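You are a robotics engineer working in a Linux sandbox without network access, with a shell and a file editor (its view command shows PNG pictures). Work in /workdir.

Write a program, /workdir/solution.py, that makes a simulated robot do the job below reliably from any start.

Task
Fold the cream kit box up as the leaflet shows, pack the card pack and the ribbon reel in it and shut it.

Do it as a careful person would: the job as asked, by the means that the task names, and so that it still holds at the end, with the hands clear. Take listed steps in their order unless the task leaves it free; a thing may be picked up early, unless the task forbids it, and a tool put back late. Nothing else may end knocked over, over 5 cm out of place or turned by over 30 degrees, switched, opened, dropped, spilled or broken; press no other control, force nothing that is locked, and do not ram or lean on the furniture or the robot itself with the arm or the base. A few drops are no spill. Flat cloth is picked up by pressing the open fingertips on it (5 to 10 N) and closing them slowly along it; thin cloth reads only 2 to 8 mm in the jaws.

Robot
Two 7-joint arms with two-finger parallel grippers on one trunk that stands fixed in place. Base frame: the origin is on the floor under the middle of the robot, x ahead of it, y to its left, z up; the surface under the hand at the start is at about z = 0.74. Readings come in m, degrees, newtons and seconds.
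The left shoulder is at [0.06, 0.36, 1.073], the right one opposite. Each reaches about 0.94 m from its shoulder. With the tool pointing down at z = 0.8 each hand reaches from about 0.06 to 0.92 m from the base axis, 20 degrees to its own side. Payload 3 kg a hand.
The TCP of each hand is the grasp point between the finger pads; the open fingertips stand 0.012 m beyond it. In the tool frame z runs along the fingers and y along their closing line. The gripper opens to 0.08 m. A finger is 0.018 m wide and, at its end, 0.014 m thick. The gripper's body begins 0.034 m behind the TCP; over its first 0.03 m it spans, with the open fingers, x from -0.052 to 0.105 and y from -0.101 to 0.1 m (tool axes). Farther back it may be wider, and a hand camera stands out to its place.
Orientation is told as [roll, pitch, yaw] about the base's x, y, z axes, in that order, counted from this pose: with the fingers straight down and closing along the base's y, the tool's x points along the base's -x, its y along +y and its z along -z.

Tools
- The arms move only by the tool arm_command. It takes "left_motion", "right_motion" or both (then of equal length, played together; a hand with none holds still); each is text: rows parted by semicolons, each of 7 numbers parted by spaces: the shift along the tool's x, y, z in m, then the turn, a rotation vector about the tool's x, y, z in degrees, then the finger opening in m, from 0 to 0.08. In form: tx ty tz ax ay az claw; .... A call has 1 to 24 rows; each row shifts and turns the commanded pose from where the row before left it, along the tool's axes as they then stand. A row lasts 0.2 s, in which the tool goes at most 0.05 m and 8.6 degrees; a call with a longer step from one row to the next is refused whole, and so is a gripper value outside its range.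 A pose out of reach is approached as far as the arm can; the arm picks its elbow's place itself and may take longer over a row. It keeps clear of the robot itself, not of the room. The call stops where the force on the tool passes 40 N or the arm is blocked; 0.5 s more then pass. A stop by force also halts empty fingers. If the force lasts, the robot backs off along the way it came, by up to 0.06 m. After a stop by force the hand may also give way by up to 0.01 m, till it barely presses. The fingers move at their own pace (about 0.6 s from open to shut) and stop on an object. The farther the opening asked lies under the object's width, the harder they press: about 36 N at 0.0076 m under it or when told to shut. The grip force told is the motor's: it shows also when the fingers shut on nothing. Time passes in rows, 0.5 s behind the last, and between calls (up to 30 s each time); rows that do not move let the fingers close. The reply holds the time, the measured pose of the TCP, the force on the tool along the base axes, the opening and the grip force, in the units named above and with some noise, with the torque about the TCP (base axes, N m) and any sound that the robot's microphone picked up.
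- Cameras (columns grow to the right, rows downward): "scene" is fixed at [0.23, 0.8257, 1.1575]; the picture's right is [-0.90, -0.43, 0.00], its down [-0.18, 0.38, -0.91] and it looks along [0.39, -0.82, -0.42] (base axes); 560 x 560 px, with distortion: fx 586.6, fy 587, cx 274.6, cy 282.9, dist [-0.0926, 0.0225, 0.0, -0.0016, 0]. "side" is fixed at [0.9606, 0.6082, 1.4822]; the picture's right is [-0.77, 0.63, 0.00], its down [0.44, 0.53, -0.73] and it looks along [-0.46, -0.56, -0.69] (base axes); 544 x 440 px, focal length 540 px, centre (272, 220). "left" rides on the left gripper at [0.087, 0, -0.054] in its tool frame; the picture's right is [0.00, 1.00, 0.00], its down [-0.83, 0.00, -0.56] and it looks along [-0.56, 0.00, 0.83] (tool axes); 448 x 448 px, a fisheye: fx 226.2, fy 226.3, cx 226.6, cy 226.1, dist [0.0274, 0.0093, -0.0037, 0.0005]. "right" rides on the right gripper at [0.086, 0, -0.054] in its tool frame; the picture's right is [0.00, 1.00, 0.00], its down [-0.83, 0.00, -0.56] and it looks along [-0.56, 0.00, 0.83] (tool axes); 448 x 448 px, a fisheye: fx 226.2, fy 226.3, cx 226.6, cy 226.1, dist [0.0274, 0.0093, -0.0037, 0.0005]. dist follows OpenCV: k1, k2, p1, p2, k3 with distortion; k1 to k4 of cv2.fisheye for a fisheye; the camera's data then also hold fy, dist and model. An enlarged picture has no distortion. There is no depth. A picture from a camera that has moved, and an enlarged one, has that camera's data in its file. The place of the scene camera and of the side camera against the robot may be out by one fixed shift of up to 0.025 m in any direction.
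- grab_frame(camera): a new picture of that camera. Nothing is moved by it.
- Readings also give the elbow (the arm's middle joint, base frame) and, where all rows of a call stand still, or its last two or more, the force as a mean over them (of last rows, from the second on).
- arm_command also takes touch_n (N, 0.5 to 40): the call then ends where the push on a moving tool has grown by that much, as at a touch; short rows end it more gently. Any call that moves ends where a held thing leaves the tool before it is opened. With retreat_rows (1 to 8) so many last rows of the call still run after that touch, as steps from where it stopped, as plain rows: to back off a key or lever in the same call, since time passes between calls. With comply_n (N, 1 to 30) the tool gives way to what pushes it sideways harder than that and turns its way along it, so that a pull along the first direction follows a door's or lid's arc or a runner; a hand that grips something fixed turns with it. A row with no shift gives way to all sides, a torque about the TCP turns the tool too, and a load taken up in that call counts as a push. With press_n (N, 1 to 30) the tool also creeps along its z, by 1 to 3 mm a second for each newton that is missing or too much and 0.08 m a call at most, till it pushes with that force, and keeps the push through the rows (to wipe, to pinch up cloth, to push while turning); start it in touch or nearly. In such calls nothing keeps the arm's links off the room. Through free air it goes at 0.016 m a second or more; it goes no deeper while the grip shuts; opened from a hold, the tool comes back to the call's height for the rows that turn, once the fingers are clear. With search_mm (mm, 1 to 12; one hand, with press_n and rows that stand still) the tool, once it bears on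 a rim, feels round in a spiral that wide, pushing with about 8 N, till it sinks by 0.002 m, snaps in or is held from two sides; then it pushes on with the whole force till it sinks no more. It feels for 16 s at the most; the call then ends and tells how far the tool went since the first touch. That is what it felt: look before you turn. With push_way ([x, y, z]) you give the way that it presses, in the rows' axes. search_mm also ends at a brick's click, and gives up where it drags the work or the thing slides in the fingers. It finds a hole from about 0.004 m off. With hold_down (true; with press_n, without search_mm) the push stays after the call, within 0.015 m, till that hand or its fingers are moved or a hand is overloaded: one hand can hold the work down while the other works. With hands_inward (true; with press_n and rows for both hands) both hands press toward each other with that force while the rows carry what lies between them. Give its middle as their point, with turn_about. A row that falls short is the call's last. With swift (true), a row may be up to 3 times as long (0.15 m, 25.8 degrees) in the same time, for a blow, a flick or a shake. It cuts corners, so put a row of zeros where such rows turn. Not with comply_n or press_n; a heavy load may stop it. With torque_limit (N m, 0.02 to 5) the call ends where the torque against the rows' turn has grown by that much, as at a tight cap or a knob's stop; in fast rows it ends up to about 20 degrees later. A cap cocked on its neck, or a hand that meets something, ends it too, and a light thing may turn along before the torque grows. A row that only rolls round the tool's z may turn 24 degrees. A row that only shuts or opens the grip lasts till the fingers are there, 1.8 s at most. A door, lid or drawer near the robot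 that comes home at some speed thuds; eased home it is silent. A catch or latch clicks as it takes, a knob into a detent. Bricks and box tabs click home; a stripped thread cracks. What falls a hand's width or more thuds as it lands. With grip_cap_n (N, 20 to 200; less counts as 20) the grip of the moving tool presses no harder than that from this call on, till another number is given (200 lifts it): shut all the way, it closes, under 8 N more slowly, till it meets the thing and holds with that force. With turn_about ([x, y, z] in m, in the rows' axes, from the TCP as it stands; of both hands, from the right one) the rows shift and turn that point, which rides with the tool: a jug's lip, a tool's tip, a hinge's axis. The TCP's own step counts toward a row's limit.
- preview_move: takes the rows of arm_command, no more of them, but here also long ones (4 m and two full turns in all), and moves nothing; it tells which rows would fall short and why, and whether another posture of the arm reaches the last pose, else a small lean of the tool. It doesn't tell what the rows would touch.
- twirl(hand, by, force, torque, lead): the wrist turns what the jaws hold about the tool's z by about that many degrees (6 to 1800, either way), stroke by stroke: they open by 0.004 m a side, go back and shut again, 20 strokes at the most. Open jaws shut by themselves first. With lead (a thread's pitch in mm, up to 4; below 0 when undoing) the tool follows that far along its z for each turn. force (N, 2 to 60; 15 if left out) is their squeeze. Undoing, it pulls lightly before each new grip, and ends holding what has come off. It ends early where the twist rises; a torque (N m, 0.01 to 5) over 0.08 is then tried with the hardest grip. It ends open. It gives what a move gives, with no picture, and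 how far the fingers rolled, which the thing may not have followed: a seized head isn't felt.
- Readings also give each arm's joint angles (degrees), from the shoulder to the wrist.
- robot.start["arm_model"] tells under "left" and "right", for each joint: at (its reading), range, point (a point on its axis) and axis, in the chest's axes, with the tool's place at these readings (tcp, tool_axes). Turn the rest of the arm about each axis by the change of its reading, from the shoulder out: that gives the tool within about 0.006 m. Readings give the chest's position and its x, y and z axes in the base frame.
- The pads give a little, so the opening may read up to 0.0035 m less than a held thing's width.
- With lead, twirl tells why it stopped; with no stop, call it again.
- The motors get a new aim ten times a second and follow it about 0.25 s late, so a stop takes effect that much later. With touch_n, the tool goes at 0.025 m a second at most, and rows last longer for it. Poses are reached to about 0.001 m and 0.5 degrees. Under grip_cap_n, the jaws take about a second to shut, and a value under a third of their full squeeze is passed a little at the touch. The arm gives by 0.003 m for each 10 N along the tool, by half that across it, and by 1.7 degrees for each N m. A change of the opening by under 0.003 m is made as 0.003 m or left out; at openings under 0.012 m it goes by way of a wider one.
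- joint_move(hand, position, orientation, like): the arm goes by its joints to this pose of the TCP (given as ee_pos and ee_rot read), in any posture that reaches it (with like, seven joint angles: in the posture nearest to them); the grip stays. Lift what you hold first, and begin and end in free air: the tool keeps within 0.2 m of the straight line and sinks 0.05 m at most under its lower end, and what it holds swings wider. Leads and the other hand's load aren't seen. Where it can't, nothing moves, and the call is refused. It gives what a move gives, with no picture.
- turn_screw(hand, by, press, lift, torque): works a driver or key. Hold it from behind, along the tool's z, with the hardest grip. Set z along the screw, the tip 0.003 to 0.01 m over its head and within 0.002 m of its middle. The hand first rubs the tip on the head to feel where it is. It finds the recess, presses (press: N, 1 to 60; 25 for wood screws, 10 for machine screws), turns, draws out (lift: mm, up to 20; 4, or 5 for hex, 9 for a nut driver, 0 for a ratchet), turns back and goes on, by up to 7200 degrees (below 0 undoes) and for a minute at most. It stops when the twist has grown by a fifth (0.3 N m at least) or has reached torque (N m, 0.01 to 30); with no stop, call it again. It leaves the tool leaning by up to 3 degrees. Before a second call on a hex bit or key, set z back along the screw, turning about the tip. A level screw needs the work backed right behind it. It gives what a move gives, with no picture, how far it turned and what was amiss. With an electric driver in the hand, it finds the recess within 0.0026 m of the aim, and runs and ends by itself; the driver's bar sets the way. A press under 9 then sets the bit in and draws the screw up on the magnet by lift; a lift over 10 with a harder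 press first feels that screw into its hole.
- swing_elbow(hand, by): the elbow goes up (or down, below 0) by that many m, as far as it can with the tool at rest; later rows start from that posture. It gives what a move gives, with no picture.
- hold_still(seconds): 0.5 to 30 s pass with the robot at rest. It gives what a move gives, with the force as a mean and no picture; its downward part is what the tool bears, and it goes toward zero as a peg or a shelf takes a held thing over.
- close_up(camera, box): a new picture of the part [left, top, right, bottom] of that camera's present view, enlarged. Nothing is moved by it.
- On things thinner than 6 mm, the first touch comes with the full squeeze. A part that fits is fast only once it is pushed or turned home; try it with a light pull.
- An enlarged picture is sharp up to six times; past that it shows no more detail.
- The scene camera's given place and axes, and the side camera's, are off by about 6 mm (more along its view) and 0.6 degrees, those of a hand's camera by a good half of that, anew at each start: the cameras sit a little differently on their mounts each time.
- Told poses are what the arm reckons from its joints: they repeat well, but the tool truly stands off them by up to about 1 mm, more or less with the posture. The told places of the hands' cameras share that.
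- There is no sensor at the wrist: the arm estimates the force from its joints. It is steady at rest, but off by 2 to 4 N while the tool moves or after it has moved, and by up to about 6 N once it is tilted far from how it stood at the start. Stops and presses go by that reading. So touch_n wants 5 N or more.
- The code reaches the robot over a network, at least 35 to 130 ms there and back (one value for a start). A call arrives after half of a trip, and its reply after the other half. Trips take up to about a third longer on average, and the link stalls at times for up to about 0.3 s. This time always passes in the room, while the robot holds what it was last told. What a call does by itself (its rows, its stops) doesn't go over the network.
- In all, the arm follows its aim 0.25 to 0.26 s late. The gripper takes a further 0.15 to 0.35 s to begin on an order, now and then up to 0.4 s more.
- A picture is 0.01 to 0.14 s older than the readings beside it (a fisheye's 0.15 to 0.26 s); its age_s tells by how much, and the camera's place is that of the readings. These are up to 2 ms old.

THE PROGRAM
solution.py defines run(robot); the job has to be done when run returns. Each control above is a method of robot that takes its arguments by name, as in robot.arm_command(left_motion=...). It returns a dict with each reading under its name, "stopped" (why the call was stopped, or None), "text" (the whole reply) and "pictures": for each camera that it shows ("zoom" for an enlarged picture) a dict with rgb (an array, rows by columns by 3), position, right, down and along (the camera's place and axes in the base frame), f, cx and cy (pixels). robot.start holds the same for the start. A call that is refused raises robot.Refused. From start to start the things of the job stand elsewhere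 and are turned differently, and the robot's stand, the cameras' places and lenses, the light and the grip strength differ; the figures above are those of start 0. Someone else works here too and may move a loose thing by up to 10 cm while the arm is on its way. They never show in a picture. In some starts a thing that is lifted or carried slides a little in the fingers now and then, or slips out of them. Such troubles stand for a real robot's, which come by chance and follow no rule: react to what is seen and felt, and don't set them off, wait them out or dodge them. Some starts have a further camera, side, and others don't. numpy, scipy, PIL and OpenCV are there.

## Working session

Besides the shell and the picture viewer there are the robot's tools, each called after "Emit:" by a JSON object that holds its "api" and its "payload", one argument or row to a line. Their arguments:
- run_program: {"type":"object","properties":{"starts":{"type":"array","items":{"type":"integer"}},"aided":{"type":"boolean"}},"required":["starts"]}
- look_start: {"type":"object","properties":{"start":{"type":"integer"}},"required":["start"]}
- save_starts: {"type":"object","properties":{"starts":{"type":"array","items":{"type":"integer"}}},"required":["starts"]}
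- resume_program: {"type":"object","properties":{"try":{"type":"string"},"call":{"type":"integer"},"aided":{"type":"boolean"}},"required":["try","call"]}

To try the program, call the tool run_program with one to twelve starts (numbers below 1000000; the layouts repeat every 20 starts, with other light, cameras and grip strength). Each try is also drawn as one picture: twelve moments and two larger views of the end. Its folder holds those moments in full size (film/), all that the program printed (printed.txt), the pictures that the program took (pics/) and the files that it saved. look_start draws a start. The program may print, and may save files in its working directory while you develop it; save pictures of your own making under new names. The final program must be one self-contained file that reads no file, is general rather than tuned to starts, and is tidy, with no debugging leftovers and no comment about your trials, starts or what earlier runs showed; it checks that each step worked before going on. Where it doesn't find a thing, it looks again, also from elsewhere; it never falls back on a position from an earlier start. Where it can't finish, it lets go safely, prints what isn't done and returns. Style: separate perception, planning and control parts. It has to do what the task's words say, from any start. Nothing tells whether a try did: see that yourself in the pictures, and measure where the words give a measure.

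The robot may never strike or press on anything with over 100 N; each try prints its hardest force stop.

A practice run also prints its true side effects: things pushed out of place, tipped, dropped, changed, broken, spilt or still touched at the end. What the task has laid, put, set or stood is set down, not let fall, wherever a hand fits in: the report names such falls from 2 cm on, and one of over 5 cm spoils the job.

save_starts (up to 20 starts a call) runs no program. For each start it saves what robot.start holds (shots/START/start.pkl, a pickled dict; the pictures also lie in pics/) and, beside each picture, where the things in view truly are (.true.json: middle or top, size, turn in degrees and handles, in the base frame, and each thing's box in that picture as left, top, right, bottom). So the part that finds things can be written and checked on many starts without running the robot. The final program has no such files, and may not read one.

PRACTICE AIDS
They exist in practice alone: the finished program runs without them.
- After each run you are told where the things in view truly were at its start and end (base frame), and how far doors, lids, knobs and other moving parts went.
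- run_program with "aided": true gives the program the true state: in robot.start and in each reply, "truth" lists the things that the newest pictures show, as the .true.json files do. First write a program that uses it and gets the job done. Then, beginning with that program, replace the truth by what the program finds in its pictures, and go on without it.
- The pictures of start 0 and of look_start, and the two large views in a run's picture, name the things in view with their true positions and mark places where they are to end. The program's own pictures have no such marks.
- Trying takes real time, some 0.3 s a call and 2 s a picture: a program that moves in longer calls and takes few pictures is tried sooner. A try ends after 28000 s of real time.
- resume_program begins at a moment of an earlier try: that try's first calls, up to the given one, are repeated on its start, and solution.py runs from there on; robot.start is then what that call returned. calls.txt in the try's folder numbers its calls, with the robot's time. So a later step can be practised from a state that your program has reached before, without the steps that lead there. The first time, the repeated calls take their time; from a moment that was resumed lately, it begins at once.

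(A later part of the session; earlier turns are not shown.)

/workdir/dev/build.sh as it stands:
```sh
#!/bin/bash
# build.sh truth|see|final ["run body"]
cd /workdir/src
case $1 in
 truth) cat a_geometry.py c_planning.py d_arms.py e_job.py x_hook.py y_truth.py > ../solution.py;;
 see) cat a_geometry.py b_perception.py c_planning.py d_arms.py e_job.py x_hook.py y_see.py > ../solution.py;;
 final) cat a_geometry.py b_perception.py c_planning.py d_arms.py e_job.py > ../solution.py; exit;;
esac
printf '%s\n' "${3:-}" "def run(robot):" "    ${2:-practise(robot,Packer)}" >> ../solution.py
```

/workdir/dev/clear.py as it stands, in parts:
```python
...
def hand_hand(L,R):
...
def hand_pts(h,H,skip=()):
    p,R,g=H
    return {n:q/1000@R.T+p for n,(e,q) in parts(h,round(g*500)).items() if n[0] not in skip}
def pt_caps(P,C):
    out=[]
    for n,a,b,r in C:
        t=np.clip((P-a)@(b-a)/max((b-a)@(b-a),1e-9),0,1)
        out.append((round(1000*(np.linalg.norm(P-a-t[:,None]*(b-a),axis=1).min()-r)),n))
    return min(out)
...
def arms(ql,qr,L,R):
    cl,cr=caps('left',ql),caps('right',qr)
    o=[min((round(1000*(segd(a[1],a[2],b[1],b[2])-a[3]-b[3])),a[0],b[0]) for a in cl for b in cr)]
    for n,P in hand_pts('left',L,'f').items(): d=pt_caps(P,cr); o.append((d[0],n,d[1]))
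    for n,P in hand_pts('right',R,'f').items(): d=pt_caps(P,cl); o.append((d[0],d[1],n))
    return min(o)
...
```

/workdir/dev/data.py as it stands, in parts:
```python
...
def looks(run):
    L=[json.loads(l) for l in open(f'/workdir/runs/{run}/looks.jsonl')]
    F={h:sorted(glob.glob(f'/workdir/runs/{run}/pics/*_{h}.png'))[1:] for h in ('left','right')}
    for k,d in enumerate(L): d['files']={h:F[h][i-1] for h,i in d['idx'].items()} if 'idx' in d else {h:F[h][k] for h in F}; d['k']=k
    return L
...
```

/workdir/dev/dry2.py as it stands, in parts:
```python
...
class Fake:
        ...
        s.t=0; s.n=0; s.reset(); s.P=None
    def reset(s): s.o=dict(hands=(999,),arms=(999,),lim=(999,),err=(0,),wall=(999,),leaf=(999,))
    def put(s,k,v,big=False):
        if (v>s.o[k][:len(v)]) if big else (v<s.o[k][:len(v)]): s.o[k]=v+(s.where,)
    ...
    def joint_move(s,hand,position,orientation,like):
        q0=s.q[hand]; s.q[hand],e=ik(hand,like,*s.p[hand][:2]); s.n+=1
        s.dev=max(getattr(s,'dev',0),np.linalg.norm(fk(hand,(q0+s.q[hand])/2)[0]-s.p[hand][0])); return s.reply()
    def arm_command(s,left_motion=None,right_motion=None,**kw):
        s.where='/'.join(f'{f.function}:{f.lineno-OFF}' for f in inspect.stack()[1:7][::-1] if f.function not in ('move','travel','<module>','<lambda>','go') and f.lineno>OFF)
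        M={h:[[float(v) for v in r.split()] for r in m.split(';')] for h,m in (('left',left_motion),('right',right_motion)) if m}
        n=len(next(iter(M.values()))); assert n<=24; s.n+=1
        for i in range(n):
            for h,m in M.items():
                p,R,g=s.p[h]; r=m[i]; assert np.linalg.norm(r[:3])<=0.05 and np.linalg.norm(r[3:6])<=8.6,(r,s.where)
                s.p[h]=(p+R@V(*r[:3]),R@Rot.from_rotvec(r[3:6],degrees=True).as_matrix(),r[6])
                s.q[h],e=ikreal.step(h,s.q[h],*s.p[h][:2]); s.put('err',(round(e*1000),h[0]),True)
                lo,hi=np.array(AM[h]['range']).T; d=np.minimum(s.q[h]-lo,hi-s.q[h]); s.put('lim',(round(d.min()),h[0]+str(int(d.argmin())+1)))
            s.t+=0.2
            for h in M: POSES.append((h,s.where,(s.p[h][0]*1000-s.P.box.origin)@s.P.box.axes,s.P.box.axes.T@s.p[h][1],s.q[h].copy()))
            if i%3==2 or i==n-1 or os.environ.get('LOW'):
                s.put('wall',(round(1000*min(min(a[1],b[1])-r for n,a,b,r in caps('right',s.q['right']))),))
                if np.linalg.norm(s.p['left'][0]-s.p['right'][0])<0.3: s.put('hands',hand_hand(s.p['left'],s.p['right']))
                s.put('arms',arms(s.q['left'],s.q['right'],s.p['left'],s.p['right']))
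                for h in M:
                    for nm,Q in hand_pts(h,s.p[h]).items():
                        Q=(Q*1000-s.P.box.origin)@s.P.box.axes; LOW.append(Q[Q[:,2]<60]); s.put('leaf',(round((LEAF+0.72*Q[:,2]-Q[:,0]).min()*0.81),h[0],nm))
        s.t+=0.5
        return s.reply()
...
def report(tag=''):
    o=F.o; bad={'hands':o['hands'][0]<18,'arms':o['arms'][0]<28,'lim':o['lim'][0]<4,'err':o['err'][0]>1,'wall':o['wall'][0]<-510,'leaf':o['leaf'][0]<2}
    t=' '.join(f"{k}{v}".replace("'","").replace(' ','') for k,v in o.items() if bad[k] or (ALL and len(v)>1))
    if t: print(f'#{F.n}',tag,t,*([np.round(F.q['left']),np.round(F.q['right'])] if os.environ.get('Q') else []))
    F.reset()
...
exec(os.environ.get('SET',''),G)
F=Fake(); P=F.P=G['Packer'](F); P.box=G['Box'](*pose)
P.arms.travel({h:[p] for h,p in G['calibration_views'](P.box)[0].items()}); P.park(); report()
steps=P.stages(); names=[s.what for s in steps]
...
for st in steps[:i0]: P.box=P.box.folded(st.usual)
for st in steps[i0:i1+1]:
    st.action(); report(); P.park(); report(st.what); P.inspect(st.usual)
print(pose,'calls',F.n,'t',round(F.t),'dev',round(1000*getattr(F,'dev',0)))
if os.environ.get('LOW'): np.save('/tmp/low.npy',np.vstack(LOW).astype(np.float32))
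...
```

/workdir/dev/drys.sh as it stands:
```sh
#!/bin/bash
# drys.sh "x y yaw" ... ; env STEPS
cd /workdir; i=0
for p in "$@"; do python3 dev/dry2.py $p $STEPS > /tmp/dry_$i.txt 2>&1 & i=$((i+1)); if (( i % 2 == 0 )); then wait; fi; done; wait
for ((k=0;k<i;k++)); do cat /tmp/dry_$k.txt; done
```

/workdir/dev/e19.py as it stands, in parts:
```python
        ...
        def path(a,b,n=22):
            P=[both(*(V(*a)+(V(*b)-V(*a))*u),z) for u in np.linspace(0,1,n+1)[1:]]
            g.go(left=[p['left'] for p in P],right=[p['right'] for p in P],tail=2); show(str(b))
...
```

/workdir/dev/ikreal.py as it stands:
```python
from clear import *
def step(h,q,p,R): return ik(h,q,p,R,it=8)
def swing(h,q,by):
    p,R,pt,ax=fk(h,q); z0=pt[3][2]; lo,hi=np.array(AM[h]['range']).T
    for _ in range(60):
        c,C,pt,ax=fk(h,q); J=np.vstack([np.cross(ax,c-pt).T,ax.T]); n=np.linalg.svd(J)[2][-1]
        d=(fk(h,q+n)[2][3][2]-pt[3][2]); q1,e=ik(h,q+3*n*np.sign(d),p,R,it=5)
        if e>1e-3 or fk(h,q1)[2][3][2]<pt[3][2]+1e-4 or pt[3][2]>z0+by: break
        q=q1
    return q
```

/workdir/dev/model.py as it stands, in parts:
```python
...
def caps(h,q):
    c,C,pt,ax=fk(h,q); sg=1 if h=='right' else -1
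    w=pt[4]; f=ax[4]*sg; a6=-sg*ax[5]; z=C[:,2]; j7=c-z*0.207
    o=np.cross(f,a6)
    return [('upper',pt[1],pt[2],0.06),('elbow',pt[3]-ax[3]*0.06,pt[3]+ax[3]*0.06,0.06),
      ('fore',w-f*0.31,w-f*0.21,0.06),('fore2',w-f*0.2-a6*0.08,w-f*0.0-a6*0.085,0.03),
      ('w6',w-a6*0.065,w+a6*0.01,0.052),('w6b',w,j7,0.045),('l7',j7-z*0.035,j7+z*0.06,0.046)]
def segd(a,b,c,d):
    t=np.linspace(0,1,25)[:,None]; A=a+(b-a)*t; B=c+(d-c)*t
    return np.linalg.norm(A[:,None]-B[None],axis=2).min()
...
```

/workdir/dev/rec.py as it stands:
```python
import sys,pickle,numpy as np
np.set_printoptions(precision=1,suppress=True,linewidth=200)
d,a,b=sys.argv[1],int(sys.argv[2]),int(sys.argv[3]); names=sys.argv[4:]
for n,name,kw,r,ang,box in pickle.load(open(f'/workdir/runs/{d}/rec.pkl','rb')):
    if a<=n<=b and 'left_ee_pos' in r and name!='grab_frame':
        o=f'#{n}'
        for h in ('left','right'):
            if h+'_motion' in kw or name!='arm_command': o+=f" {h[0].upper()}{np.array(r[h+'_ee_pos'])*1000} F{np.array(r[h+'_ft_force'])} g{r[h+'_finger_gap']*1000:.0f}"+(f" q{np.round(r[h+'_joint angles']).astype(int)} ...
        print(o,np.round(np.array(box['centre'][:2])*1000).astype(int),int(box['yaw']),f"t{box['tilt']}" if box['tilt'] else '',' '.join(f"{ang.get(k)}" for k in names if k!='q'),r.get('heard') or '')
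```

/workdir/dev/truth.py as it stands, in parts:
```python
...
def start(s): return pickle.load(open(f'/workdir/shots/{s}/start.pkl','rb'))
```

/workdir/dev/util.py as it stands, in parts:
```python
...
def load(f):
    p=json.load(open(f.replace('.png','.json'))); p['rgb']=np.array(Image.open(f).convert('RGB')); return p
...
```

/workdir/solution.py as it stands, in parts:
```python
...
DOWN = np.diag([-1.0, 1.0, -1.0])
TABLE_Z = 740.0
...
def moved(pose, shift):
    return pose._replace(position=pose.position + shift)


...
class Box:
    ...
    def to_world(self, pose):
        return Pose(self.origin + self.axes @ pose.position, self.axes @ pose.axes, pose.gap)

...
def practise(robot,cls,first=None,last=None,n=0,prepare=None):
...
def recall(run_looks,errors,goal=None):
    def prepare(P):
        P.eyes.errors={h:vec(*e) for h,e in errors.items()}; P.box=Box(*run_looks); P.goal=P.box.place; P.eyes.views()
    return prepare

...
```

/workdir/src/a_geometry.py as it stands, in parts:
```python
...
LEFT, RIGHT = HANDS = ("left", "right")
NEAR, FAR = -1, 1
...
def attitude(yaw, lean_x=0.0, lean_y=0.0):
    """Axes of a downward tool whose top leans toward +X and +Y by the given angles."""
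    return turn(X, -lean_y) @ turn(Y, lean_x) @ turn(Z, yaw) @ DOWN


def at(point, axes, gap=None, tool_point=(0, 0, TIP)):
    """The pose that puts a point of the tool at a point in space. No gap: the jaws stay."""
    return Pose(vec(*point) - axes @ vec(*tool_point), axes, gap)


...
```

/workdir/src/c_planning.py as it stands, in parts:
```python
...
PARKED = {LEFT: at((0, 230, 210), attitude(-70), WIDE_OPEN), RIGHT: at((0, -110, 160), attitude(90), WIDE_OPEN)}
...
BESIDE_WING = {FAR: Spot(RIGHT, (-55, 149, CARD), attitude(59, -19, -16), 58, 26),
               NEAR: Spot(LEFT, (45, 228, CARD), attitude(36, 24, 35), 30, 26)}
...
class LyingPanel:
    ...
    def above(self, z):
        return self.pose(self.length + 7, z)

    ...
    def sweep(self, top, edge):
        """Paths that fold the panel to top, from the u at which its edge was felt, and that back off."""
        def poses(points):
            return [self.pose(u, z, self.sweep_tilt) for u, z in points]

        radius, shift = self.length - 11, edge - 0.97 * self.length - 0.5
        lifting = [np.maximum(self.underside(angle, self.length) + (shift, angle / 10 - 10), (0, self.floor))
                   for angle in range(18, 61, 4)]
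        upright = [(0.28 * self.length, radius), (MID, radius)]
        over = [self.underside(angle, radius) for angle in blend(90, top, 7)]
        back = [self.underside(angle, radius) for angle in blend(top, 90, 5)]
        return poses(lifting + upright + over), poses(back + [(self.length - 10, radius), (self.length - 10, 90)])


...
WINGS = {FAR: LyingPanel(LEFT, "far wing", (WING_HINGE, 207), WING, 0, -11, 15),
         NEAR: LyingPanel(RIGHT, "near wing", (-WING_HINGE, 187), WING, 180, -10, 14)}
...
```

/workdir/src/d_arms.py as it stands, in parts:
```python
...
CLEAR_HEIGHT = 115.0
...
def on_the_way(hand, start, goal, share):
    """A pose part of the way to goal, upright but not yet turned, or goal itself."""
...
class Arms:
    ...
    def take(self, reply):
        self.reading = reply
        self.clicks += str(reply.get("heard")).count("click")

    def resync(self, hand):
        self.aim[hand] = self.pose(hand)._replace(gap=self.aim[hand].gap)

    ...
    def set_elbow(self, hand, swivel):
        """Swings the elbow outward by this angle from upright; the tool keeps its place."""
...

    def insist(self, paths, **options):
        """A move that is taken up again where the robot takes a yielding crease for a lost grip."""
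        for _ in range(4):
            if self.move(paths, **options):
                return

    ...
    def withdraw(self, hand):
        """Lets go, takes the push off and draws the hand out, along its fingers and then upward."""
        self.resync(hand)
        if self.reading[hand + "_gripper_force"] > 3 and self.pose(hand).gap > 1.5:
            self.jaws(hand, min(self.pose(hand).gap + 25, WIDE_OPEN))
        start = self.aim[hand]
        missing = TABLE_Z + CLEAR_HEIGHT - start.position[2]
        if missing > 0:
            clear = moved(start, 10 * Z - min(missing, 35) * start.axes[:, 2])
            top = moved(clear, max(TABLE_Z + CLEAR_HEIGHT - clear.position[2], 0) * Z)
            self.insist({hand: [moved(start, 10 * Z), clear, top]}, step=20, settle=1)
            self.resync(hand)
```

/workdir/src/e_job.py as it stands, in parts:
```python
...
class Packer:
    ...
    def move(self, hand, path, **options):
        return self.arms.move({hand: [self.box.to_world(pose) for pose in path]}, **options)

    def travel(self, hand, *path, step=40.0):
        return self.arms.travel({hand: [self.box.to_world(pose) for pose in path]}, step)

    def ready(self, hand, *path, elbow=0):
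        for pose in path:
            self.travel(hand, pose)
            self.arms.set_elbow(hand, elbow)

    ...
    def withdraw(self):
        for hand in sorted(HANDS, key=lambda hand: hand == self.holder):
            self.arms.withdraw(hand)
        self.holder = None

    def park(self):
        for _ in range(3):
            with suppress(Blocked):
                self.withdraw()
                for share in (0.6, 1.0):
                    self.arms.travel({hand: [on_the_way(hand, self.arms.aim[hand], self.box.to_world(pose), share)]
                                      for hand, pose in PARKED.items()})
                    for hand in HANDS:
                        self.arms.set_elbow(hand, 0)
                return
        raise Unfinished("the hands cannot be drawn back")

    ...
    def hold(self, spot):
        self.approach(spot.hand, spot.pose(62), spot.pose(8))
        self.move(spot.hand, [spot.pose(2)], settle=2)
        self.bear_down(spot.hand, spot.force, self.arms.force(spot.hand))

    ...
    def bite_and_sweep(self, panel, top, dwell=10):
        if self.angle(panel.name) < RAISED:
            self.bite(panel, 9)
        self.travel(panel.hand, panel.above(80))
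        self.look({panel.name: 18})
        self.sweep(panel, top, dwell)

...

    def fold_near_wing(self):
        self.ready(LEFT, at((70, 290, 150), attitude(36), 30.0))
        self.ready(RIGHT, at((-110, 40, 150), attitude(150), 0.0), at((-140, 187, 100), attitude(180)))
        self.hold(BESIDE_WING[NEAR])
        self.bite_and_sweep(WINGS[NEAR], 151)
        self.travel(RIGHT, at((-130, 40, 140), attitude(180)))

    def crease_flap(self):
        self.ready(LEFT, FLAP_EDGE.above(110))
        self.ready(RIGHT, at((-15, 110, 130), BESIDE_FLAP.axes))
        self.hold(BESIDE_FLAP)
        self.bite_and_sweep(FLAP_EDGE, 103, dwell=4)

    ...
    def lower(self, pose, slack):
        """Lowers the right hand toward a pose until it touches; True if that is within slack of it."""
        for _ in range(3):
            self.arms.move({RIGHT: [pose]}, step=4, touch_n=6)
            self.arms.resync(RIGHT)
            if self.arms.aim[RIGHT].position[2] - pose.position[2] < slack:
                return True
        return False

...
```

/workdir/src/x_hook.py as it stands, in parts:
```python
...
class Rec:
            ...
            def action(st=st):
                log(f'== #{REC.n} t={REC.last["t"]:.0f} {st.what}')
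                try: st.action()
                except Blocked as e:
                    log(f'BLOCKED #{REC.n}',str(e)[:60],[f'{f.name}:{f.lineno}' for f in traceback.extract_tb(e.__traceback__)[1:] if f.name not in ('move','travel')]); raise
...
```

View /workdir/runs/064_start15/film.png

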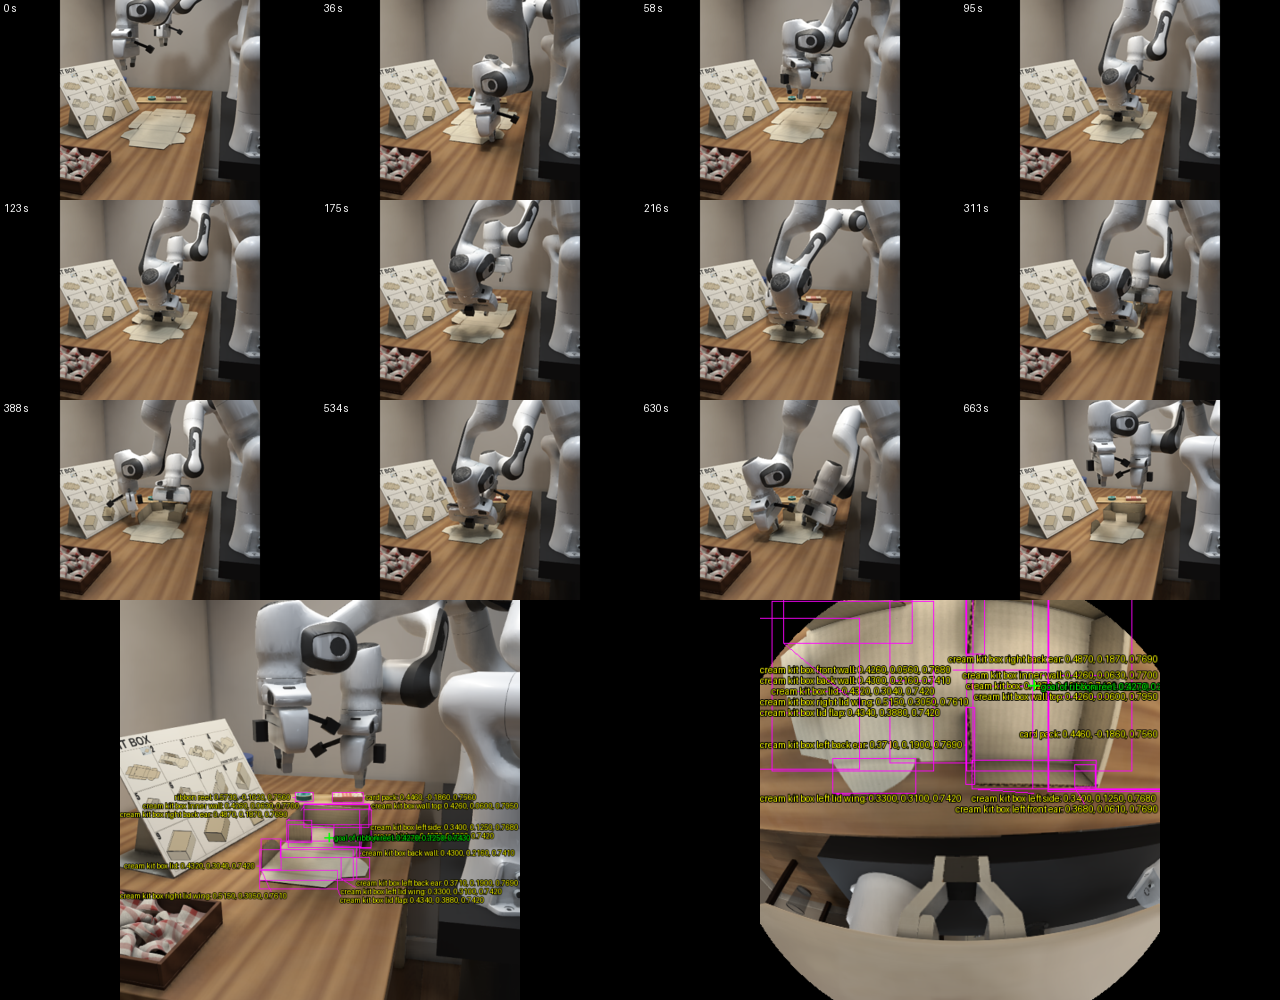

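```bash
cd /workdir && cat > /tmp/t1.py <<'E'
import os
os.environ['OMP_NUM_THREADS']=os.environ['OPENBLAS_NUM_THREADS']='1'
import sys,pickle,re
sys.path.insert(0,'/workdir/dev')
from clear import *
import ikreal
for d,a in (('064_start15',327),('064_start0',388),('064_start6',298)):
  C={c[0]:c for c in pickle.load(open(f'/workdir/runs/{d}/rec.pkl','rb'))}
  r=C[a-1][3]; kw=C[a][2]
  H={h:(V(*r[h+'_ee_pos']),rpy(r[h+'_ee_rot']),r[h+'_finger_gap']) for h in ('left','right')}
  ql,qr=np.array(r['left_joint angles']),np.array(r['right_joint angles'])
  print(d,H['right'][2],H['left'][2])
  for i,row in enumerate(kw['left_motion'].split(';')):
    v=[float(x) for x in row.split()]; p,R,g=H['left']
    H['left']=(p+R@V(*v[:3]),R@Rot.from_rotvec(v[3:6],degrees=True).as_matrix(),v[6]); ql,e=ikreal.step('left',ql,*H['left'][:2])
    cl,cr=caps('left',ql),caps('right',qr)
    o=[(round(1000*(segd(a[1],a[2],b[1],b[2])-a[3]-b[3])),a[0],b[0]) for a in cl for b in cr]
    for n,P in hand_pts('left',H['left'],'f').items(): dd=pt_caps(P,cr); o.append((dd[0],n,dd[1]))
    for n,P in hand_pts('right',H['right'],'f').items(): dd=pt_caps(P,cl); o.append((dd[0],dd[1],n))
    cam=[H[h][0]*1000+H[h][1]@V(87,0,-54) for h in H]
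    print(i+1,np.round(H['left'][0]*1000),sorted(o)[:3],hand_hand(H['left'],H['right']),round(np.linalg.norm(cam[0]-cam[1])))
E
python /tmp/t1.py; python - <<'E'
import pickle
C={c[0]:c for c in pickle.load(open('/workdir/runs/064_start15/rec.pkl','rb'))}
for n in (327,329,330): print(C[n][3]['stopped'])
E
grep -n -B1 -A3 "near the other\|meet the other" -r runs/*/log.txt | head -30
```

```text
064_start15 0.0 0.0304
1 [502. 404. 892.] [(57, 'w6', 'l7'), (65, 'fore2', 'l7'), (65, 'w6', 'w6b')] (43, 'cam', 'cam') 88
2 [499. 396. 881.] [(70, 'upper', 'w6'), (73, 'upper', 'fore2'), (74, 'w6', 'l7')] (40, 'cam', 'cam') 86
3 [495. 388. 870.] [(70, 'upper', 'w6'), (73, 'upper', 'fore2'), (85, 'cam', 'l7')] (38, 'cam', 'cam') 84
4 [492. 380. 859.] [(69, 'upper', 'w6'), (73, 'upper', 'fore2'), (89, 'cam', 'l7')] (36, 'cam', 'cam') 83
5 [489. 372. 849.] [(69, 'upper', 'w6'), (73, 'upper', 'fore2'), (94, 'cam', 'l7')] (35, 'cam', 'cam') 81
6 [486. 364. 838.] [(68, 'upper', 'w6'), (72, 'upper', 'fore2'), (95, 'fore', 'l7')] (36, 'cam', 'cam') 81
7 [483. 356. 827.] [(67, 'upper', 'w6'), (71, 'upper', 'fore2'), (97, 'fore', 'l7')] (37, 'cam', 'cam') 81
8 [483. 356. 827.] [(67, 'upper', 'w6'), (71, 'upper', 'fore2'), (97, 'fore', 'l7')] (37, 'cam', 'cam') 81
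064_start0 0.0 0.0295
1 [539. 383. 892.] [(48, 'w6', 'l7'), (52, 'fore2', 'l7'), (56, 'w6', 'w6b')] (41, 'cam', 'cam') 87
2 [536. 375. 881.] [(66, 'w6', 'l7'), (69, 'fore2', 'l7'), (73, 'w6', 'w6b')] (38, 'cam', 'cam') 84
3 [534. 367. 870.] [(83, 'cam', 'l7'), (83, 'fore2', 'l7'), (84, 'w6', 'l7')] (36, 'cam', 'cam') 83
4 [531. 359. 859.] [(87, 'cam', 'l7'), (94, 'fore', 'l7'), (97, 'fore2', 'l7')] (34, 'cam', 'cam') 81
5 [529. 351. 849.] [(92, 'cam', 'l7'), (93, 'fore', 'l7'), (109, 'fore2', 'l7')] (34, 'cam', 'cam') 80
6 [526. 343. 838.] [(92, 'fore', 'l7'), (98, 'cam', 'l7'), (115, 'upper', 'w6')] (34, 'cam', 'cam') 79
7 [524. 335. 827.] [(93, 'fore', 'l7'), (105, 'cam', 'l7'), (113, 'upper', 'w6')] (36, 'cam', 'cam') 80
8 [524. 335. 827.] [(93, 'fore', 'l7'), (105, 'cam', 'l7'), (113, 'upper', 'w6')] (36, 'cam', 'cam') 80
064_start6 0.0 0.0304
1 [556. 407. 892.] [(55, 'w6', 'l7'), (58, 'fore2', 'l7'), (63, 'w6', 'w6b')] (42, 'cam', 'cam') 88
2 [553. 399. 881.] [(72, 'w6', 'l7'), (73, 'fore2', 'l7'), (79, 'w6', 'w6b')] (39, 'cam', 'cam') 85
3 [551. 391. 870.] [(85, 'cam', 'l7'), (86, 'fore', 'l7'), (86, 'fore2', 'l7')] (37, 'cam', 'cam') 83
4 [548. 383. 859.] [(84, 'fore', 'l7'), (89, 'cam', 'l7'), (97, 'fore2', 'l7')] (35, 'cam', 'cam') 82
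5 [545. 375. 849.] [(82, 'fore', 'l7'), (94, 'cam', 'l7'), (107, 'fore2', 'l7')] (35, 'cam', 'cam') 81
6 [542. 367. 838.] [(81, 'fore', 'l7'), (100, 'cam', 'l7'), (104, 'upper', 'w6')] (35, 'cam', 'cam') 80
7 [540. 359. 827.] [(82, 'fore', 'l7'), (101, 'upper', 'w6'), (105, 'upper', 'fore2')] (37, 'cam', 'cam') 80
8 [540. 359. 827.] [(82, 'fore', 'l7'), (101, 'upper', 'w6'), (105, 'upper', 'fore2')] (37, 'cam', 'cam') 80
stopped in row 5 (left hand): the arm was blocked (arm near the other arm); the commanded pose is now the measured one
None
stopped in row 1 (left hand): the arm was blocked (arm near the other arm); the commanded pose is now the measured one
runs/004_start16/log.txt-13-th45       #20 t=26 L [31.4 43.9  3. ] e[ 0.9 -0.7  0.2] F[-5.   3.6 20.6] R [-131.5  -20.4   30.2] e[ 0.5 -0.5  0. ] F[-0.3 -0.5  0.7] box[ 1.  -0.1  1. ] y4.0 t0 | left side=1.4 | back wall=0.1
runs/004_start16/log.txt:14:   ! ['right hand out of reach, approached as far as the arm can: row 3 (row 3: the arm would meet the other arm; short by 0.003 m and 0.0 degrees)']
runs/004_start16/log.txt-15-th60       #21 t=27 L [31.4 43.9  3. ] e[ 0.9 -0.7  0.2] F[-5.   3.6 20.4] R [-128.9  -20.5   32.1] e[-7.7 -0.6 -4.5] F[-0.4 -0.1 -0.2] box[ 1.  -0.1  1. ] y4.0 t0 | left side=1.4 | back wall=0.1
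runs/004_start16/log.txt-16-rel60      #22 t=29 L [31.4 43.9  3. ] e[ 0.9 -0.7  0.2] F[-4.8  3.4 20.3] R [-167.3  -21.    65.1] e[-7.3 -1.1 -4.9] F[-0.4  0.4  0. ] box[ 1.  -0.1  1. ] y4.0 t0 | left side=1.4
runs/004_start16/log.txt-17-rel60+3s   #23 t=33 L [31.5 43.8  3. ] e[ 0.9 -0.8  0.2] F[-4.7  3.3 20.3] R [-167.3  -21.    65.1] e[0. 0. 0.] F[-0.4  0.4  0.1] box[ 1.  -0.1  1. ] y4.0 t0 | left side=1.4
runs/004_start16/log.txt:18:   ! ['right hand out of reach, approached as far as the arm can: row 9 (row 9: the arm would meet the other arm; short by 0.008 m and 0.0 degrees)']
runs/004_start16/log.txt-19-x-97       #24 t=36 L [31.5 43.8  3. ] e[ 1.  -0.7  0.2] F[-5.2  2.8 20. ] R [-131.   -19.4   22.2] e[-34.    0.6 -17.8] F[-0.4 -0.5  0.6] box[ 1.  -0.1  1. ] y4.0 t0 | left side=1.4
runs/004_start16/log.txt-20-rel        #25 t=37 L [31.6 43.8  3. ] e[ 1.1 -0.7  0.2] F[-5.   2.8 20.1] R [-193.9  -19.3   52.9] e[-33.9   0.7 -17.1] F[-0.3 -0.2 -0.4] box[ 1.  -0.1  1. ] y4.0 t0 | left side=1.4
runs/004_start16/log.txt-21-rel+3s     #26 t=42 L [31.6 43.8  3. ] e[ 1.1 -0.7  0.2] F[-4.8  2.7 19.9] R [-193.9  -19.4   52.9] e[0. 0. 0.] F[-0.2 -0.2 -0.4] box[ 1.  -0.1  1. ] y4.0 t0 | left side=1.4
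runs/004_start16/log.txt:22:   ! ['right hand out of reach, approached as far as the arm can: row 9 (row 9: the arm would meet the other arm; short by 0.009 m and 0.0 degrees)']
runs/004_start16/log.txt-23-x-80       #27 t=44 L [31.7 43.7  3. ] e[ 1.1 -0.8  0.2] F[-4.8  2.8 20.3] R [-129.9  -20.3   21.8] e[-49.9  -0.2 -18.2] F[-0.4 -1.3  0.3] box[ 0.9 -1.1  1. ] y4.0 t0 | left side=1.4
runs/004_start16/log.txt-24-rel        #28 t=46 L [31.7 43.7  3. ] e[ 1.1 -0.8  0.2] F[-4.7  2.5 19.9] R [-209.8  -20.4   51.5] e[-49.8  -0.3 -18.5] F[0.9 0.3 1.3] box[ 0.9 -1.1  1. ] y4.0 t0 | left side=1.4
runs/004_start16/log.txt-25-rel+3s     #29 t=51 L [31.9 44.   2.9] e[ 1.4 -0.5  0.1] F[-4.3  2.4 19.8] R [-209.8  -20.5   51.4] e[0. 0. 0.] F[0.9 0.4 1.2] box[ 1.9 -1.1  1. ] y4.0 t0 | left side=1.4
runs/004_start16/log.txt:26:   ! ['right hand out of reach, approached as far as the arm can: row 10 (row 10: the arm would meet the other arm; short by 0.009 m and 0.0 degrees)']
runs/004_start16/log.txt-27-x-65       #30 t=53 L [31.9 44.   2.9] e[ 1.4 -0.5  0.1] F[-4.4  2.3 19.7] R [-131.2  -19.6   21.8] e[-66.2   0.3 -18.2] F[-2.4  0.2 -0.5] box[ 1.9 -1.1  1. ] y4.0 t0 | left side=1.4
runs/004_start16/log.txt-28-rel        #31 t=55 L [31.9 44.   2.9] e[ 1.4 -0.5  0.1] F[-2.5  2.6 18.7] R [-226.3  -20.3   52.2] e[-66.3  -0.3 -17.8] F[-1.  -1.2  0.6] box[ 1.9 -1.1  1. ] y4.0 t0 | left side=1.4
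runs/004_start16/log.txt-29-rel+3s     #32 t=60 L [31.9 44.   2.9] e[ 1.4 -0.5  0.1] F[-2.8  2.8 19.5] R [-226.2  -20.3   52.3] e[0. 0. 0.] F[-0.8 -1.1  0.6] box[ 1.9 -1.1  1. ] y4.0 t0 | left side=1.4
runs/004_start16/log.txt:30:   ! ['right hand out of reach, approached as far as the arm can: row 12 (row 12: the arm would meet the other arm; short by 0.009 m and 0.0 degrees)']
runs/004_start16/log.txt-31-x-50       #33 t=63 L [32.  43.9  2.9] e[ 1.5 -0.6  0.1] F[-2.9  2.7 19.4] R [-129.6  -19.8   22. ] e[-79.6   0.2 -18. ] F[ 1.2 -0.4  1.5] box[ 1.9 -1.1  1. ] y4.0 t0 | left side=1.4
runs/004_start16/log.txt-32-rel        #34 t=65 L [32.  43.9  2.9] e[ 1.5 -0.6  0.1] F[-2.7  2.8 19.3] R [-239.3  -20.1   52.2] e[-79.3  -0.1 -17.8] F[ 1.2 -0.8 -0.4] box[ 1.9 -1.1  1. ] y4.0 t0 | left side=1.4
runs/004_start16/log.txt-33-rel+3s     #35 t=69 L [32.  43.9  2.9] e[ 1.5 -0.6  0.1] F[-2.8  2.6 19.3] R [-239.2  -20.1   52.2] e[0. 0. 0.] F[ 1.2 -0.9 -0.4] box[ 1.9 -1.1  1. ] y4.0 t0 | left side=1.4
--
runs/005_start16/log.txt-30-      pad [-127.7  -60.5   50.8]
runs/005_start16/log.txt:31:   !  arm can: row 3 (row 3: the arm would meet the other arm; short by 0.008 m and 2.0 degrees) / stops so far: 2, the hardest at 40 N
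runs/005_start16/log.txt-32-rel        #18 t=23 R [-96.6 -49.9  40.3] e[0. 0. 0.] F[ 0.7 -5.   3.7] box[4 3 1] y4 t0 | left side=0.1
runs/005_start16/log.txt:33:   !  arm can: row 1 (row 1: the arm would meet the other arm; short by 0.008 m and 1.0 degrees) / stops so far: 2, the hardest at 40 N
runs/005_start16/log.txt-34-x-120      #19 t=24 R [-96.6 -49.9  40.3] e[0. 0. 0.] F[ 0.8 -4.9  3.6] box[4 3 1] y4 t0 | left side=0.1
runs/005_start16/log.txt-35-      pad [-136.4  -53.3   42.4]
runs/005_start16/log.txt:36:   !  arm can: row 1 (row 1: the arm would meet the other arm; short by 0.008 m and 5.0 degrees) / stops so far: 2, the hardest at 40 N
runs/005_start16/log.txt-37-rel        #20 t=24 R [-96.6 -49.9  40.3] e[0. 0. 0.] F[ 0.8 -4.9  3.7] box[4 3 1] y4 t0 | left side=0.1
```

```bash
cd /workdir && grep -l "near wing" runs/*/log.txt | while read f; do echo "$f: $(grep -A3 'near wing' $f | head -3 | cut -c1-110 | tr '\n' '|')"; done | tail -14; cat dev/ikreal.py
```

```text
runs/037_start16/log.txt: near wing  #189 t=451 R [-125.8  187.6   88.5] e[-0.6  0.6 -0.9] F[-1.2  0.1  2. ] box[0 0 2] y7 t0|   pre [-0.8  1.8 11.4]|hold right [-16.4 148.7   6.2] F[-3.1  0.1 29. ] tare[ 0.8 -0.9 -0.5] box[-1  2] y7 t0|
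runs/038_start16/log.txt: near wing  #187 t=443 R [-126.6  187.7   90.6] e[-0.7  1.2  1.2] F[ 0.2  2.2 -1.6] box[0 0 2] y7 t0 | right li|   pre [0.  2.2 8.2]|hold right [-16.3 148.3   6.3] F[-2.5 -0.8 27.1] tare[ 0.3 -2.2  0.6] box[-1  1] y7 t0|
runs/047_start16/log.txt: near wing  #188 t=444 R [-126.5  187.2   90.5] e[-1.  -0.5  1.1] F[1.1 0.4 0.5] box[0 0 2] y7 t0 | right lid w|   pre [-0.9  0.6  7.8]|hold right [-16.  148.    6.2] F[-3.8 -1.3 26.7] tare[ 0.7 -0.8  1. ] box[-1  1] y8 t0|
runs/062_start11/log.txt: == #309 t=618 fold the lid's near wing|  #323 look (547.6,95.2,2.0) fw=78 |  #335 look (551.7,94.7,3.0) nw=16 |
runs/063_start7/log.txt: == #360 t=756 fold the lid's near wing|  #374 look (484.3,120.9,1.4)  s0.61 err[-2.   1.1  0. ]  |  #387 look (489.2,120.7,2.5) nw=15 s0.61 err[-1.8  1.1  0.1]  |
runs/064_start0/log.txt: == #381 t=778 fold the lid's near wing|  #407 look (493.5,97.4,4.4) nw=16 s0.79 err[1.3 0.1 0.1]  |  #420 PARK (493.1,99.0,4.6) nw=88 s0.85 err[ 0.2  0.5 -0.2]  |
runs/064_start15/log.txt: == #321 t=643 fold the lid's near wing|   #327 ! stopped in row 5 (left hand): the arm was blocked (arm near the other arm); the commanded pose is no|BLOCKED #327 stopped in row 5 (left hand): the arm was blocked (arm near  ['fold_near_wing:1464', 'hold:1240',|
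runs/064_start6/log.txt: == #291 t=594 fold the lid's near wing|  #317 look (500.5,124.8,2.2) nw=18 s0.85 err[1.6 1.2 0.6]  |  #330 PARK (498.8,124.9,2.3) nw=88 s0.95 err[ 0.3 -0.3  0.2]  |
from clear import *
def step(h,q,p,R): return ik(h,q,p,R,it=8)
def swing(h,q,by):
    p,R,pt,ax=fk(h,q); z0=pt[3][2]; lo,hi=np.array(AM[h]['range']).T
    for _ in range(60):
        c,C,pt,ax=fk(h,q); J=np.vstack([np.cross(ax,c-pt).T,ax.T]); n=np.linalg.svd(J)[2][-1]
        d=(fk(h,q+n)[2][3][2]-pt[3][2]); q1,e=ik(h,q+3*n*np.sign(d),p,R,it=5)
        if e>1e-3 or fk(h,q1)[2][3][2]<pt[3][2]+1e-4 or pt[3][2]>z0+by: break
        q=q1
    return q
```

```bash
cd /workdir && python - <<'E'
import re
s=open('dev/dry2.py').read()
s=s.replace("wall=(999,),leaf=(999,))","wall=(999,),leaf=(999,),upper=(999,))")
s=s.replace("                s.put('arms',arms(","                cl,cr=caps('left',s.q['left']),caps('right',s.q['right']); s.put('upper',min((round(1000*(segd(a[1],a[2],b[1],b[2])-a[3]-b[3])),a[0],b[0]) for a in cl[:2] for b in cr))\n                s.put('arms',arms(")
s=s.replace("'leaf':o['leaf'][0]<2}","'leaf':o['leaf'][0]<2,'upper':o['upper'][0]<100}")
s=s.replace("for st in steps[i0:i1+1]:\n    st.action()","for st in steps[i0:i1+1]:\n    if st.what.startswith('pack'): continue\n    st.action()")
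open('dev/dry2.py','w').write(s)
E
time dev/drys.sh "427 123 -1.3" "420 140 3"
```

```text
Traceback (most recent call last):
  File "/workdir/dev/dry2.py", line 78, in <module>
    st.action(); report(); P.park(); report(st.what); P.inspect(st.usual)
    ~~~~~~~~~^^
  File "<string>", line 907, in raise_edges
  File "<string>", line 883, in in_place
TypeError: unsupported operand type(s) for -: 'float' and 'NoneType'
Traceback (most recent call last):
  File "/workdir/dev/dry2.py", line 78, in <module>
    st.action(); report(); P.park(); report(st.what); P.inspect(st.usual)
    ~~~~~~~~~^^
  File "<string>", line 907, in raise_edges
  File "<string>", line 883, in in_place
TypeError: unsupported operand type(s) for -: 'float' and 'NoneType'
real	0m1.695s
user	0m3.096s
sys	0m0.096s
```

```bash
cd /workdir && sed -i "s/P.box=G\['Box'\](\*pose)$/P.box=G['Box'](*pose); P.goal=P.box.place/" dev/dry2.py && time dev/drys.sh "427 123 -1.3" "420 140 3"
```

```text
#63  hands(17,bar,bar,raise_edges:221/bite:120/feel:103)
#311  upper(61,upper,w6,fold_near_wing:320/hold:97)
#343  arms(24,w6,l7,crease_flap:328/bite_and_sweep:144/bite:120/feel:103)
[427.0, 123.0, -1.3] calls 393 t 781 dev 2
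#63  hands(17,bar,bar,raise_edges:221/bite:120/feel:103)
#149  lim(3,l4,fold_back_ears:251/fold_ear:150)
#316  upper(47,upper,w6,fold_near_wing:320/hold:98/bear_down:93)
#349  arms(24,w6,l7,crease_flap:328/bite_and_sweep:144/bite:120/feel:103)
[420.0, 140.0, 3.0] calls 403 t 781 dev 3
real	0m32.798s
user	1m3.384s
sys	0m0.162s
```

```bash
cd /workdir && for e in 0 15 30; do python - $e <<'E'
import sys,re
s=open('/workdir/src/e_job.py').read()
a=s.index("    def fold_near_wing"); b=s.index("    def crease_flap")
s=s[:a]+f'''    def fold_near_wing(self):
        self.ready(LEFT, at((70, 290, 150), attitude(36), 30.0))
        self.hold(BESIDE_WING[NEAR])
        self.ready(RIGHT, at((-110, 40, 150), attitude(150), 0.0), WINGS[NEAR].above(80), elbow={sys.argv[1]})
        self.bite_and_sweep(WINGS[NEAR], 151)
        self.travel(RIGHT, at((-130, 40, 140), attitude(180)))

'''+s[b:]
open('/workdir/src/e_job.py','w').write(s)
E
echo "elbow $e"; ALL=1 STEPS="near_wing near_wing" ; for p in "420 140 3" "540 100 3"; do ALL=1 python dev/dry2.py $p "near wing" "near wing" | sed -n 2p | sed -E 's/fold_near_wing:[0-9]+\///g' & done; wait; done
```

```text
elbow 0
#34  hands(29,cam,cam,bite_and_sweep:147/sweep:138) arms(70,upper,w6,bite_and_sweep:144/bite:130) lim(12,l4,ready:33) err(0,r,ready:33) wall(-420,ready:33) leaf(61,l,block,hold:98/bear_down:93) upper(70,upper,w6,bite_and_sweep:144/bite:130)
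#34  hands(30,cam,cam,bite_and_sweep:147/sweep:138) arms(77,cam,l7,bite_and_sweep:147/sweep:138) lim(33,l4,ready:33) err(0,r,ready:33) wall(-420,ready:33) leaf(61,l,block,hold:98/bear_down:93) upper(114,elbow,l7,bite_and_sweep:147/sweep:140)
elbow 15
#35  hands(29,cam,cam,bite_and_sweep:147/sweep:138) arms(72,upper,l7,bite_and_sweep:147/sweep:140) lim(12,l4,ready:33) err(0,r,ready:33) wall(-420,ready:33) leaf(61,l,block,hold:98/bear_down:93) upper(72,upper,l7,bite_and_sweep:147/sweep:140)
#35  hands(30,cam,cam,bite_and_sweep:147/sweep:138) arms(77,cam,l7,bite_and_sweep:147/sweep:138) lim(33,l4,ready:33) err(0,r,ready:33) wall(-420,ready:33) leaf(61,l,block,hold:98/bear_down:93) upper(114,elbow,l7,bite_and_sweep:147/sweep:140)
elbow 30
#36  hands(29,cam,cam,bite_and_sweep:147/sweep:138) arms(72,upper,l7,bite_and_sweep:147/sweep:140) lim(12,l4,ready:33) err(0,r,ready:33) wall(-420,ready:33) leaf(61,l,block,hold:98/bear_down:93) upper(72,upper,l7,bite_and_sweep:147/sweep:140)
#36  hands(30,cam,cam,bite_and_sweep:147/sweep:138) arms(77,cam,l7,bite_and_sweep:147/sweep:138) lim(33,l4,ready:33) err(0,r,ready:33) wall(-420,ready:33) leaf(61,l,block,hold:98/bear_down:93) upper(114,elbow,l7,bite_and_sweep:147/sweep:140)
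```

```bash
cd /workdir && python - <<'E'
import pickle,numpy as np
C={c[0]:c for c in pickle.load(open('/workdir/runs/064_start15/rec.pkl','rb'))}
for n in (271,272):
    print(C[n][2]); r=C[n][3]; print({k:r[k] for k in r if k.startswith('left') or k in('t','stopped')})
E
python dev/rec.py 064_start6 417 427; grep -n "^ *#42[0-9]" runs/064_start6/calls.txt | head -3; sed -n 420,424p runs/064_start6/calls.txt | cut -c1-200
```

```text
{'right_motion': '-0.000017 -0.000052 -0.010000 0.000000 0.000000 -0.000000 0.080000;0.000000 -0.000000 -0.017500 0.000000 0.000000 0.000000 0.080000;0.000000 0.000000 -0.017500 0.000000 0.000000 0.000000 0.080000;-0.000035 -0.000104 -0.019900 0.000000 0.000000 0.000000 0.080000;-0.000035 -0.000104 -0.019900 0.000000 0.000000 0.000000 0.080000;0.000000 0.000000 0.000000 0.000000 0.000000 0.000000 0.080000'}
{'stopped': None, 't': 554.7, 'left_ee_pos': [0.4345, 0.2754, 0.7574], 'left_ee_rot': [-0.1, 30.0, 87.2], 'left_ft_force': [1.3, -3.5, 25.5], 'left_still pressing with': 25.4, 'left_ft_torque': [0.06, 0.24, 0.02], 'left_finger_gap': 0.0799, 'left_gripper_force': 0.1, 'left_joint angles': [4.4, 21.2, 3.7, 147.7, 75.3, 29.6, 22.5], 'left_elbow': [0.25, 0.34, 1.3382]}
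{'left_motion': '0.005000 -0.000015 -0.008660 0.000000 0.000000 -0.000000 0.080000;-0.000000 0.000000 -0.017500 0.000000 0.000000 0.000000 0.080000;0.000000 -0.000000 -0.017500 0.000000 0.000000 0.000000 0.080000;0.009548 -0.000029 -0.016538 0.000000 0.000000 0.000000 0.080000;0.009548 -0.000029 -0.016538 -0.000000 0.000000 -0.000000 0.080000;0.009548 -0.000029 -0.016538 0.000000 0.000000 0.000000 0.080000;0.000000 0.000000 0.000000 0.000000 0.000000 0.000000 0.080000'}
{'stopped': 'stopped in row 1 (left hand): the force on the tool passed its limit at 40 N (the readings are from after the stop); the commanded pose is now the measured one', 't': 555.5, 'left_ee_pos': [0.434, 0.2759, 0.7578], 'left_ee_rot': [0.0, 29.9, 87.3], 'left_ft_force': [0.4, -1.7, 0.3], 'left_ft_torque': [0.02, 0.03, -0.08], 'left_finger_gap': 0.0799, 'left_gripper_force': 0.1, 'left_joint angles': [4.5, 21.0, 3.7, 147.9, 75.2, 29.5, 22.7], 'left_elbow': [0.249, 0.3399, 1.339], "left joints allow a turn about the tool's z of": [330.0, -90.0]}
#417 R[ 489.9 -129.   965.3] F[-1.  -2.3  0. ] g80 [496 120] 1   
#419 R[ 394.3 -150.9  822.4] F[-1.  -0.3  1.6] g70 [496 120] 1   
#421 R[ 394.7 -151.1  783.3] F[-1.4 -0.9  1.3] g70 [496 120] 1   
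#422 R[ 395.3 -151.5  760.4] F[-1.3 -0.1  0.1] g70 [496 120] 1   
#423 R[ 395.1 -150.6  766.6] F[-1.1 -1.3 -1.5] g70 [496 120] 1   
#424 R[ 395.  -150.6  766.5] F[-1.  -1.3 -1.5] g50 [496 120] 1   
#425 R[453.1 121.6 827.6] F[-1.4 -1.3 -0.1] g50 [496 120] 1   
#427 R[453.  121.6 827.5] F[-1.3 -1.3 -0.1] g50 [496 120] 1   
420 831.1 s grab_frame
421 832.4 s arm_command
422 834.5 s arm_command
423 835.5 s arm_command
424 837.5 s arm_command
```

```bash
cd /workdir && python - <<'E'
import re
def sub(f,a,b,n=1):
    s=open(f).read(); assert s.count(a)>=1,(f,a); open(f,'w').write(s.replace(a,b) if n==0 else s.replace(a,b,n))
J='src/e_job.py'; A='src/d_arms.py'; C='src/c_planning.py'
sub(J,'elbow=30)','elbow=15)')
sub(C,"poses(back + [(self.length - 10, radius), (self.length - 10, 90)])","poses(back + [(self.length - 10, radius)]) + [self.above(80)]")
sub(A,"self.insist({hand: [moved(start, 10 * Z), clear, top]}","self.insist({hand: [moved(start, 3 * Z), moved(start, 10 * Z), clear, top]}")
sub(J,"self.arms.move({RIGHT: [pose]}, step=4, touch_n=6)","self.arms.move({RIGHT: [pose]}, step=2.5, touch_n=6)")
sub(A,'''    def insist(self''','''    def unwind(self, hand, pose):
        """Takes a raised hand to a pose by its joints, into the posture nearest to that at the start."""
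        orientation = Rotation.from_matrix(pose.axes @ DOWN).as_euler("xyz", degrees=True)
        like = [*self.robot.start[hand + "_joint angles"][:6], self.reading[hand + "_joint angles"][6]]
        if self.pose(hand).position[2] > TABLE_Z + CLEAR_HEIGHT - 5:
            with suppress(self.robot.Refused):
                self.take(self.robot.joint_move(hand=hand, position=(pose.position / 1000).tolist(),
                                                orientation=orientation.tolist(), like=like))
            self.resync(hand)

    def insist(self''')
sub(J,'''        for _ in range(3):
            with suppress(Blocked):
                self.withdraw()
                for share in (0.6, 1.0):
                    self.arms.travel({hand: [on_the_way(hand, self.arms.aim[hand], self.box.to_world(pose), share)]
                                      for hand, pose in PARKED.items()})
                    for hand in HANDS:
                        self.arms.set_elbow(hand, 0)
                return
''','''        poses = {hand: self.box.to_world(pose) for hand, pose in PARKED.items()}
        for _ in range(4):
            with suppress(Blocked):
                self.withdraw()
                for share in (0.6, 1.0):
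                    self.arms.travel({hand: [on_the_way(hand, self.arms.aim[hand], poses[hand], share)]
                                      for hand in HANDS})
                    for hand in HANDS:
                        self.arms.set_elbow(hand, 0)
                return
            if self.holder is None:
                for hand in (RIGHT, LEFT):
                    self.arms.unwind(hand, moved(poses[hand], 30 * Z))
''')
E
python - <<'E'
import json
for l in open('/workdir/runs/064_start15/looks.jsonl'):
    d=json.loads(l)
last=d
print(last['n'],last['found'],last['errors'])
E
cat > dev/res.py <<'E'
"""res.py RUN CALL 'first' ['last'] [extra code]: build solution.py to resume a recorded run at a call"""
import sys,json,subprocess,pickle
run,call,first=sys.argv[1],int(sys.argv[2]),sys.argv[3]; last=sys.argv[4] if len(sys.argv)>4 and sys.argv[4] else None
extra=sys.argv[5] if len(sys.argv)>5 else ''
L=[json.loads(l) for l in open(f'/workdir/runs/{run}/looks.jsonl')]
d=[x for x in L if x['n']<=call and x['found']][-1]
body=f"practise(robot,Packer,first={first!r},last={last!r},n={call},prepare=prep)"
pre=f"def prep(P):\n    recall({d['found']},{d['errors']})(P)\n"+''.join('    '+l+'\n' for l in extra.split('\n') if l)
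subprocess.run(['/workdir/dev/build.sh','see',body,pre])
E
python dev/res.py 064_start15 331 "near wing" "" "P.park(); log(REC.last['left_joint angles'],REC.last['right_joint angles']); P.inspect({})"; tail -5 solution.py | cut -c1-200
```

```text
321 [428.2732996531983, 122.94460315082723, -1.301695615071754, {'front wall': 89.18362090202008, 'wall top': 92.96052605784081, 'inner wall': 92.3912965725901, 'back wall': 0.0, 'lid': 0.0, 'flap': 0.0, 'near side': 88.70841821930472, 'near front ear': 90.0, 'near back ear': 84.76880966436886, 'near wing': 0.0, 'far side': 88.73886309222426, 'far front ear': 90.0, 'far back ear': 86.083944707038, 'far wing': 86.48133389269098}] {'left': [2.4011606652988675, -3.572539695154264, 0.08815721113064591, 0.1223793344457233, 0.01799387318005908, -0.27409919689636847], 'right': [1.2282819544169667, 1.7983813349229931, -2.1338612182260563, -0.009872162167786072, -0.09168843732122778, -0.10774982983437195]}
    recall([428.2732996531983, 122.94460315082723, -1.301695615071754, {'front wall': 89.18362090202008, 'wall top': 92.96052605784081, 'inner wall': 92.3912965725901, 'back wall': 0.0, 'lid': 0.0, 'f
    P.park(); log(REC.last['left_joint angles'],REC.last['right_joint angles']); P.inspect({})

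def run(robot):
    practise(robot,Packer,first='near wing',last=None,n=331,prepare=prep)
```

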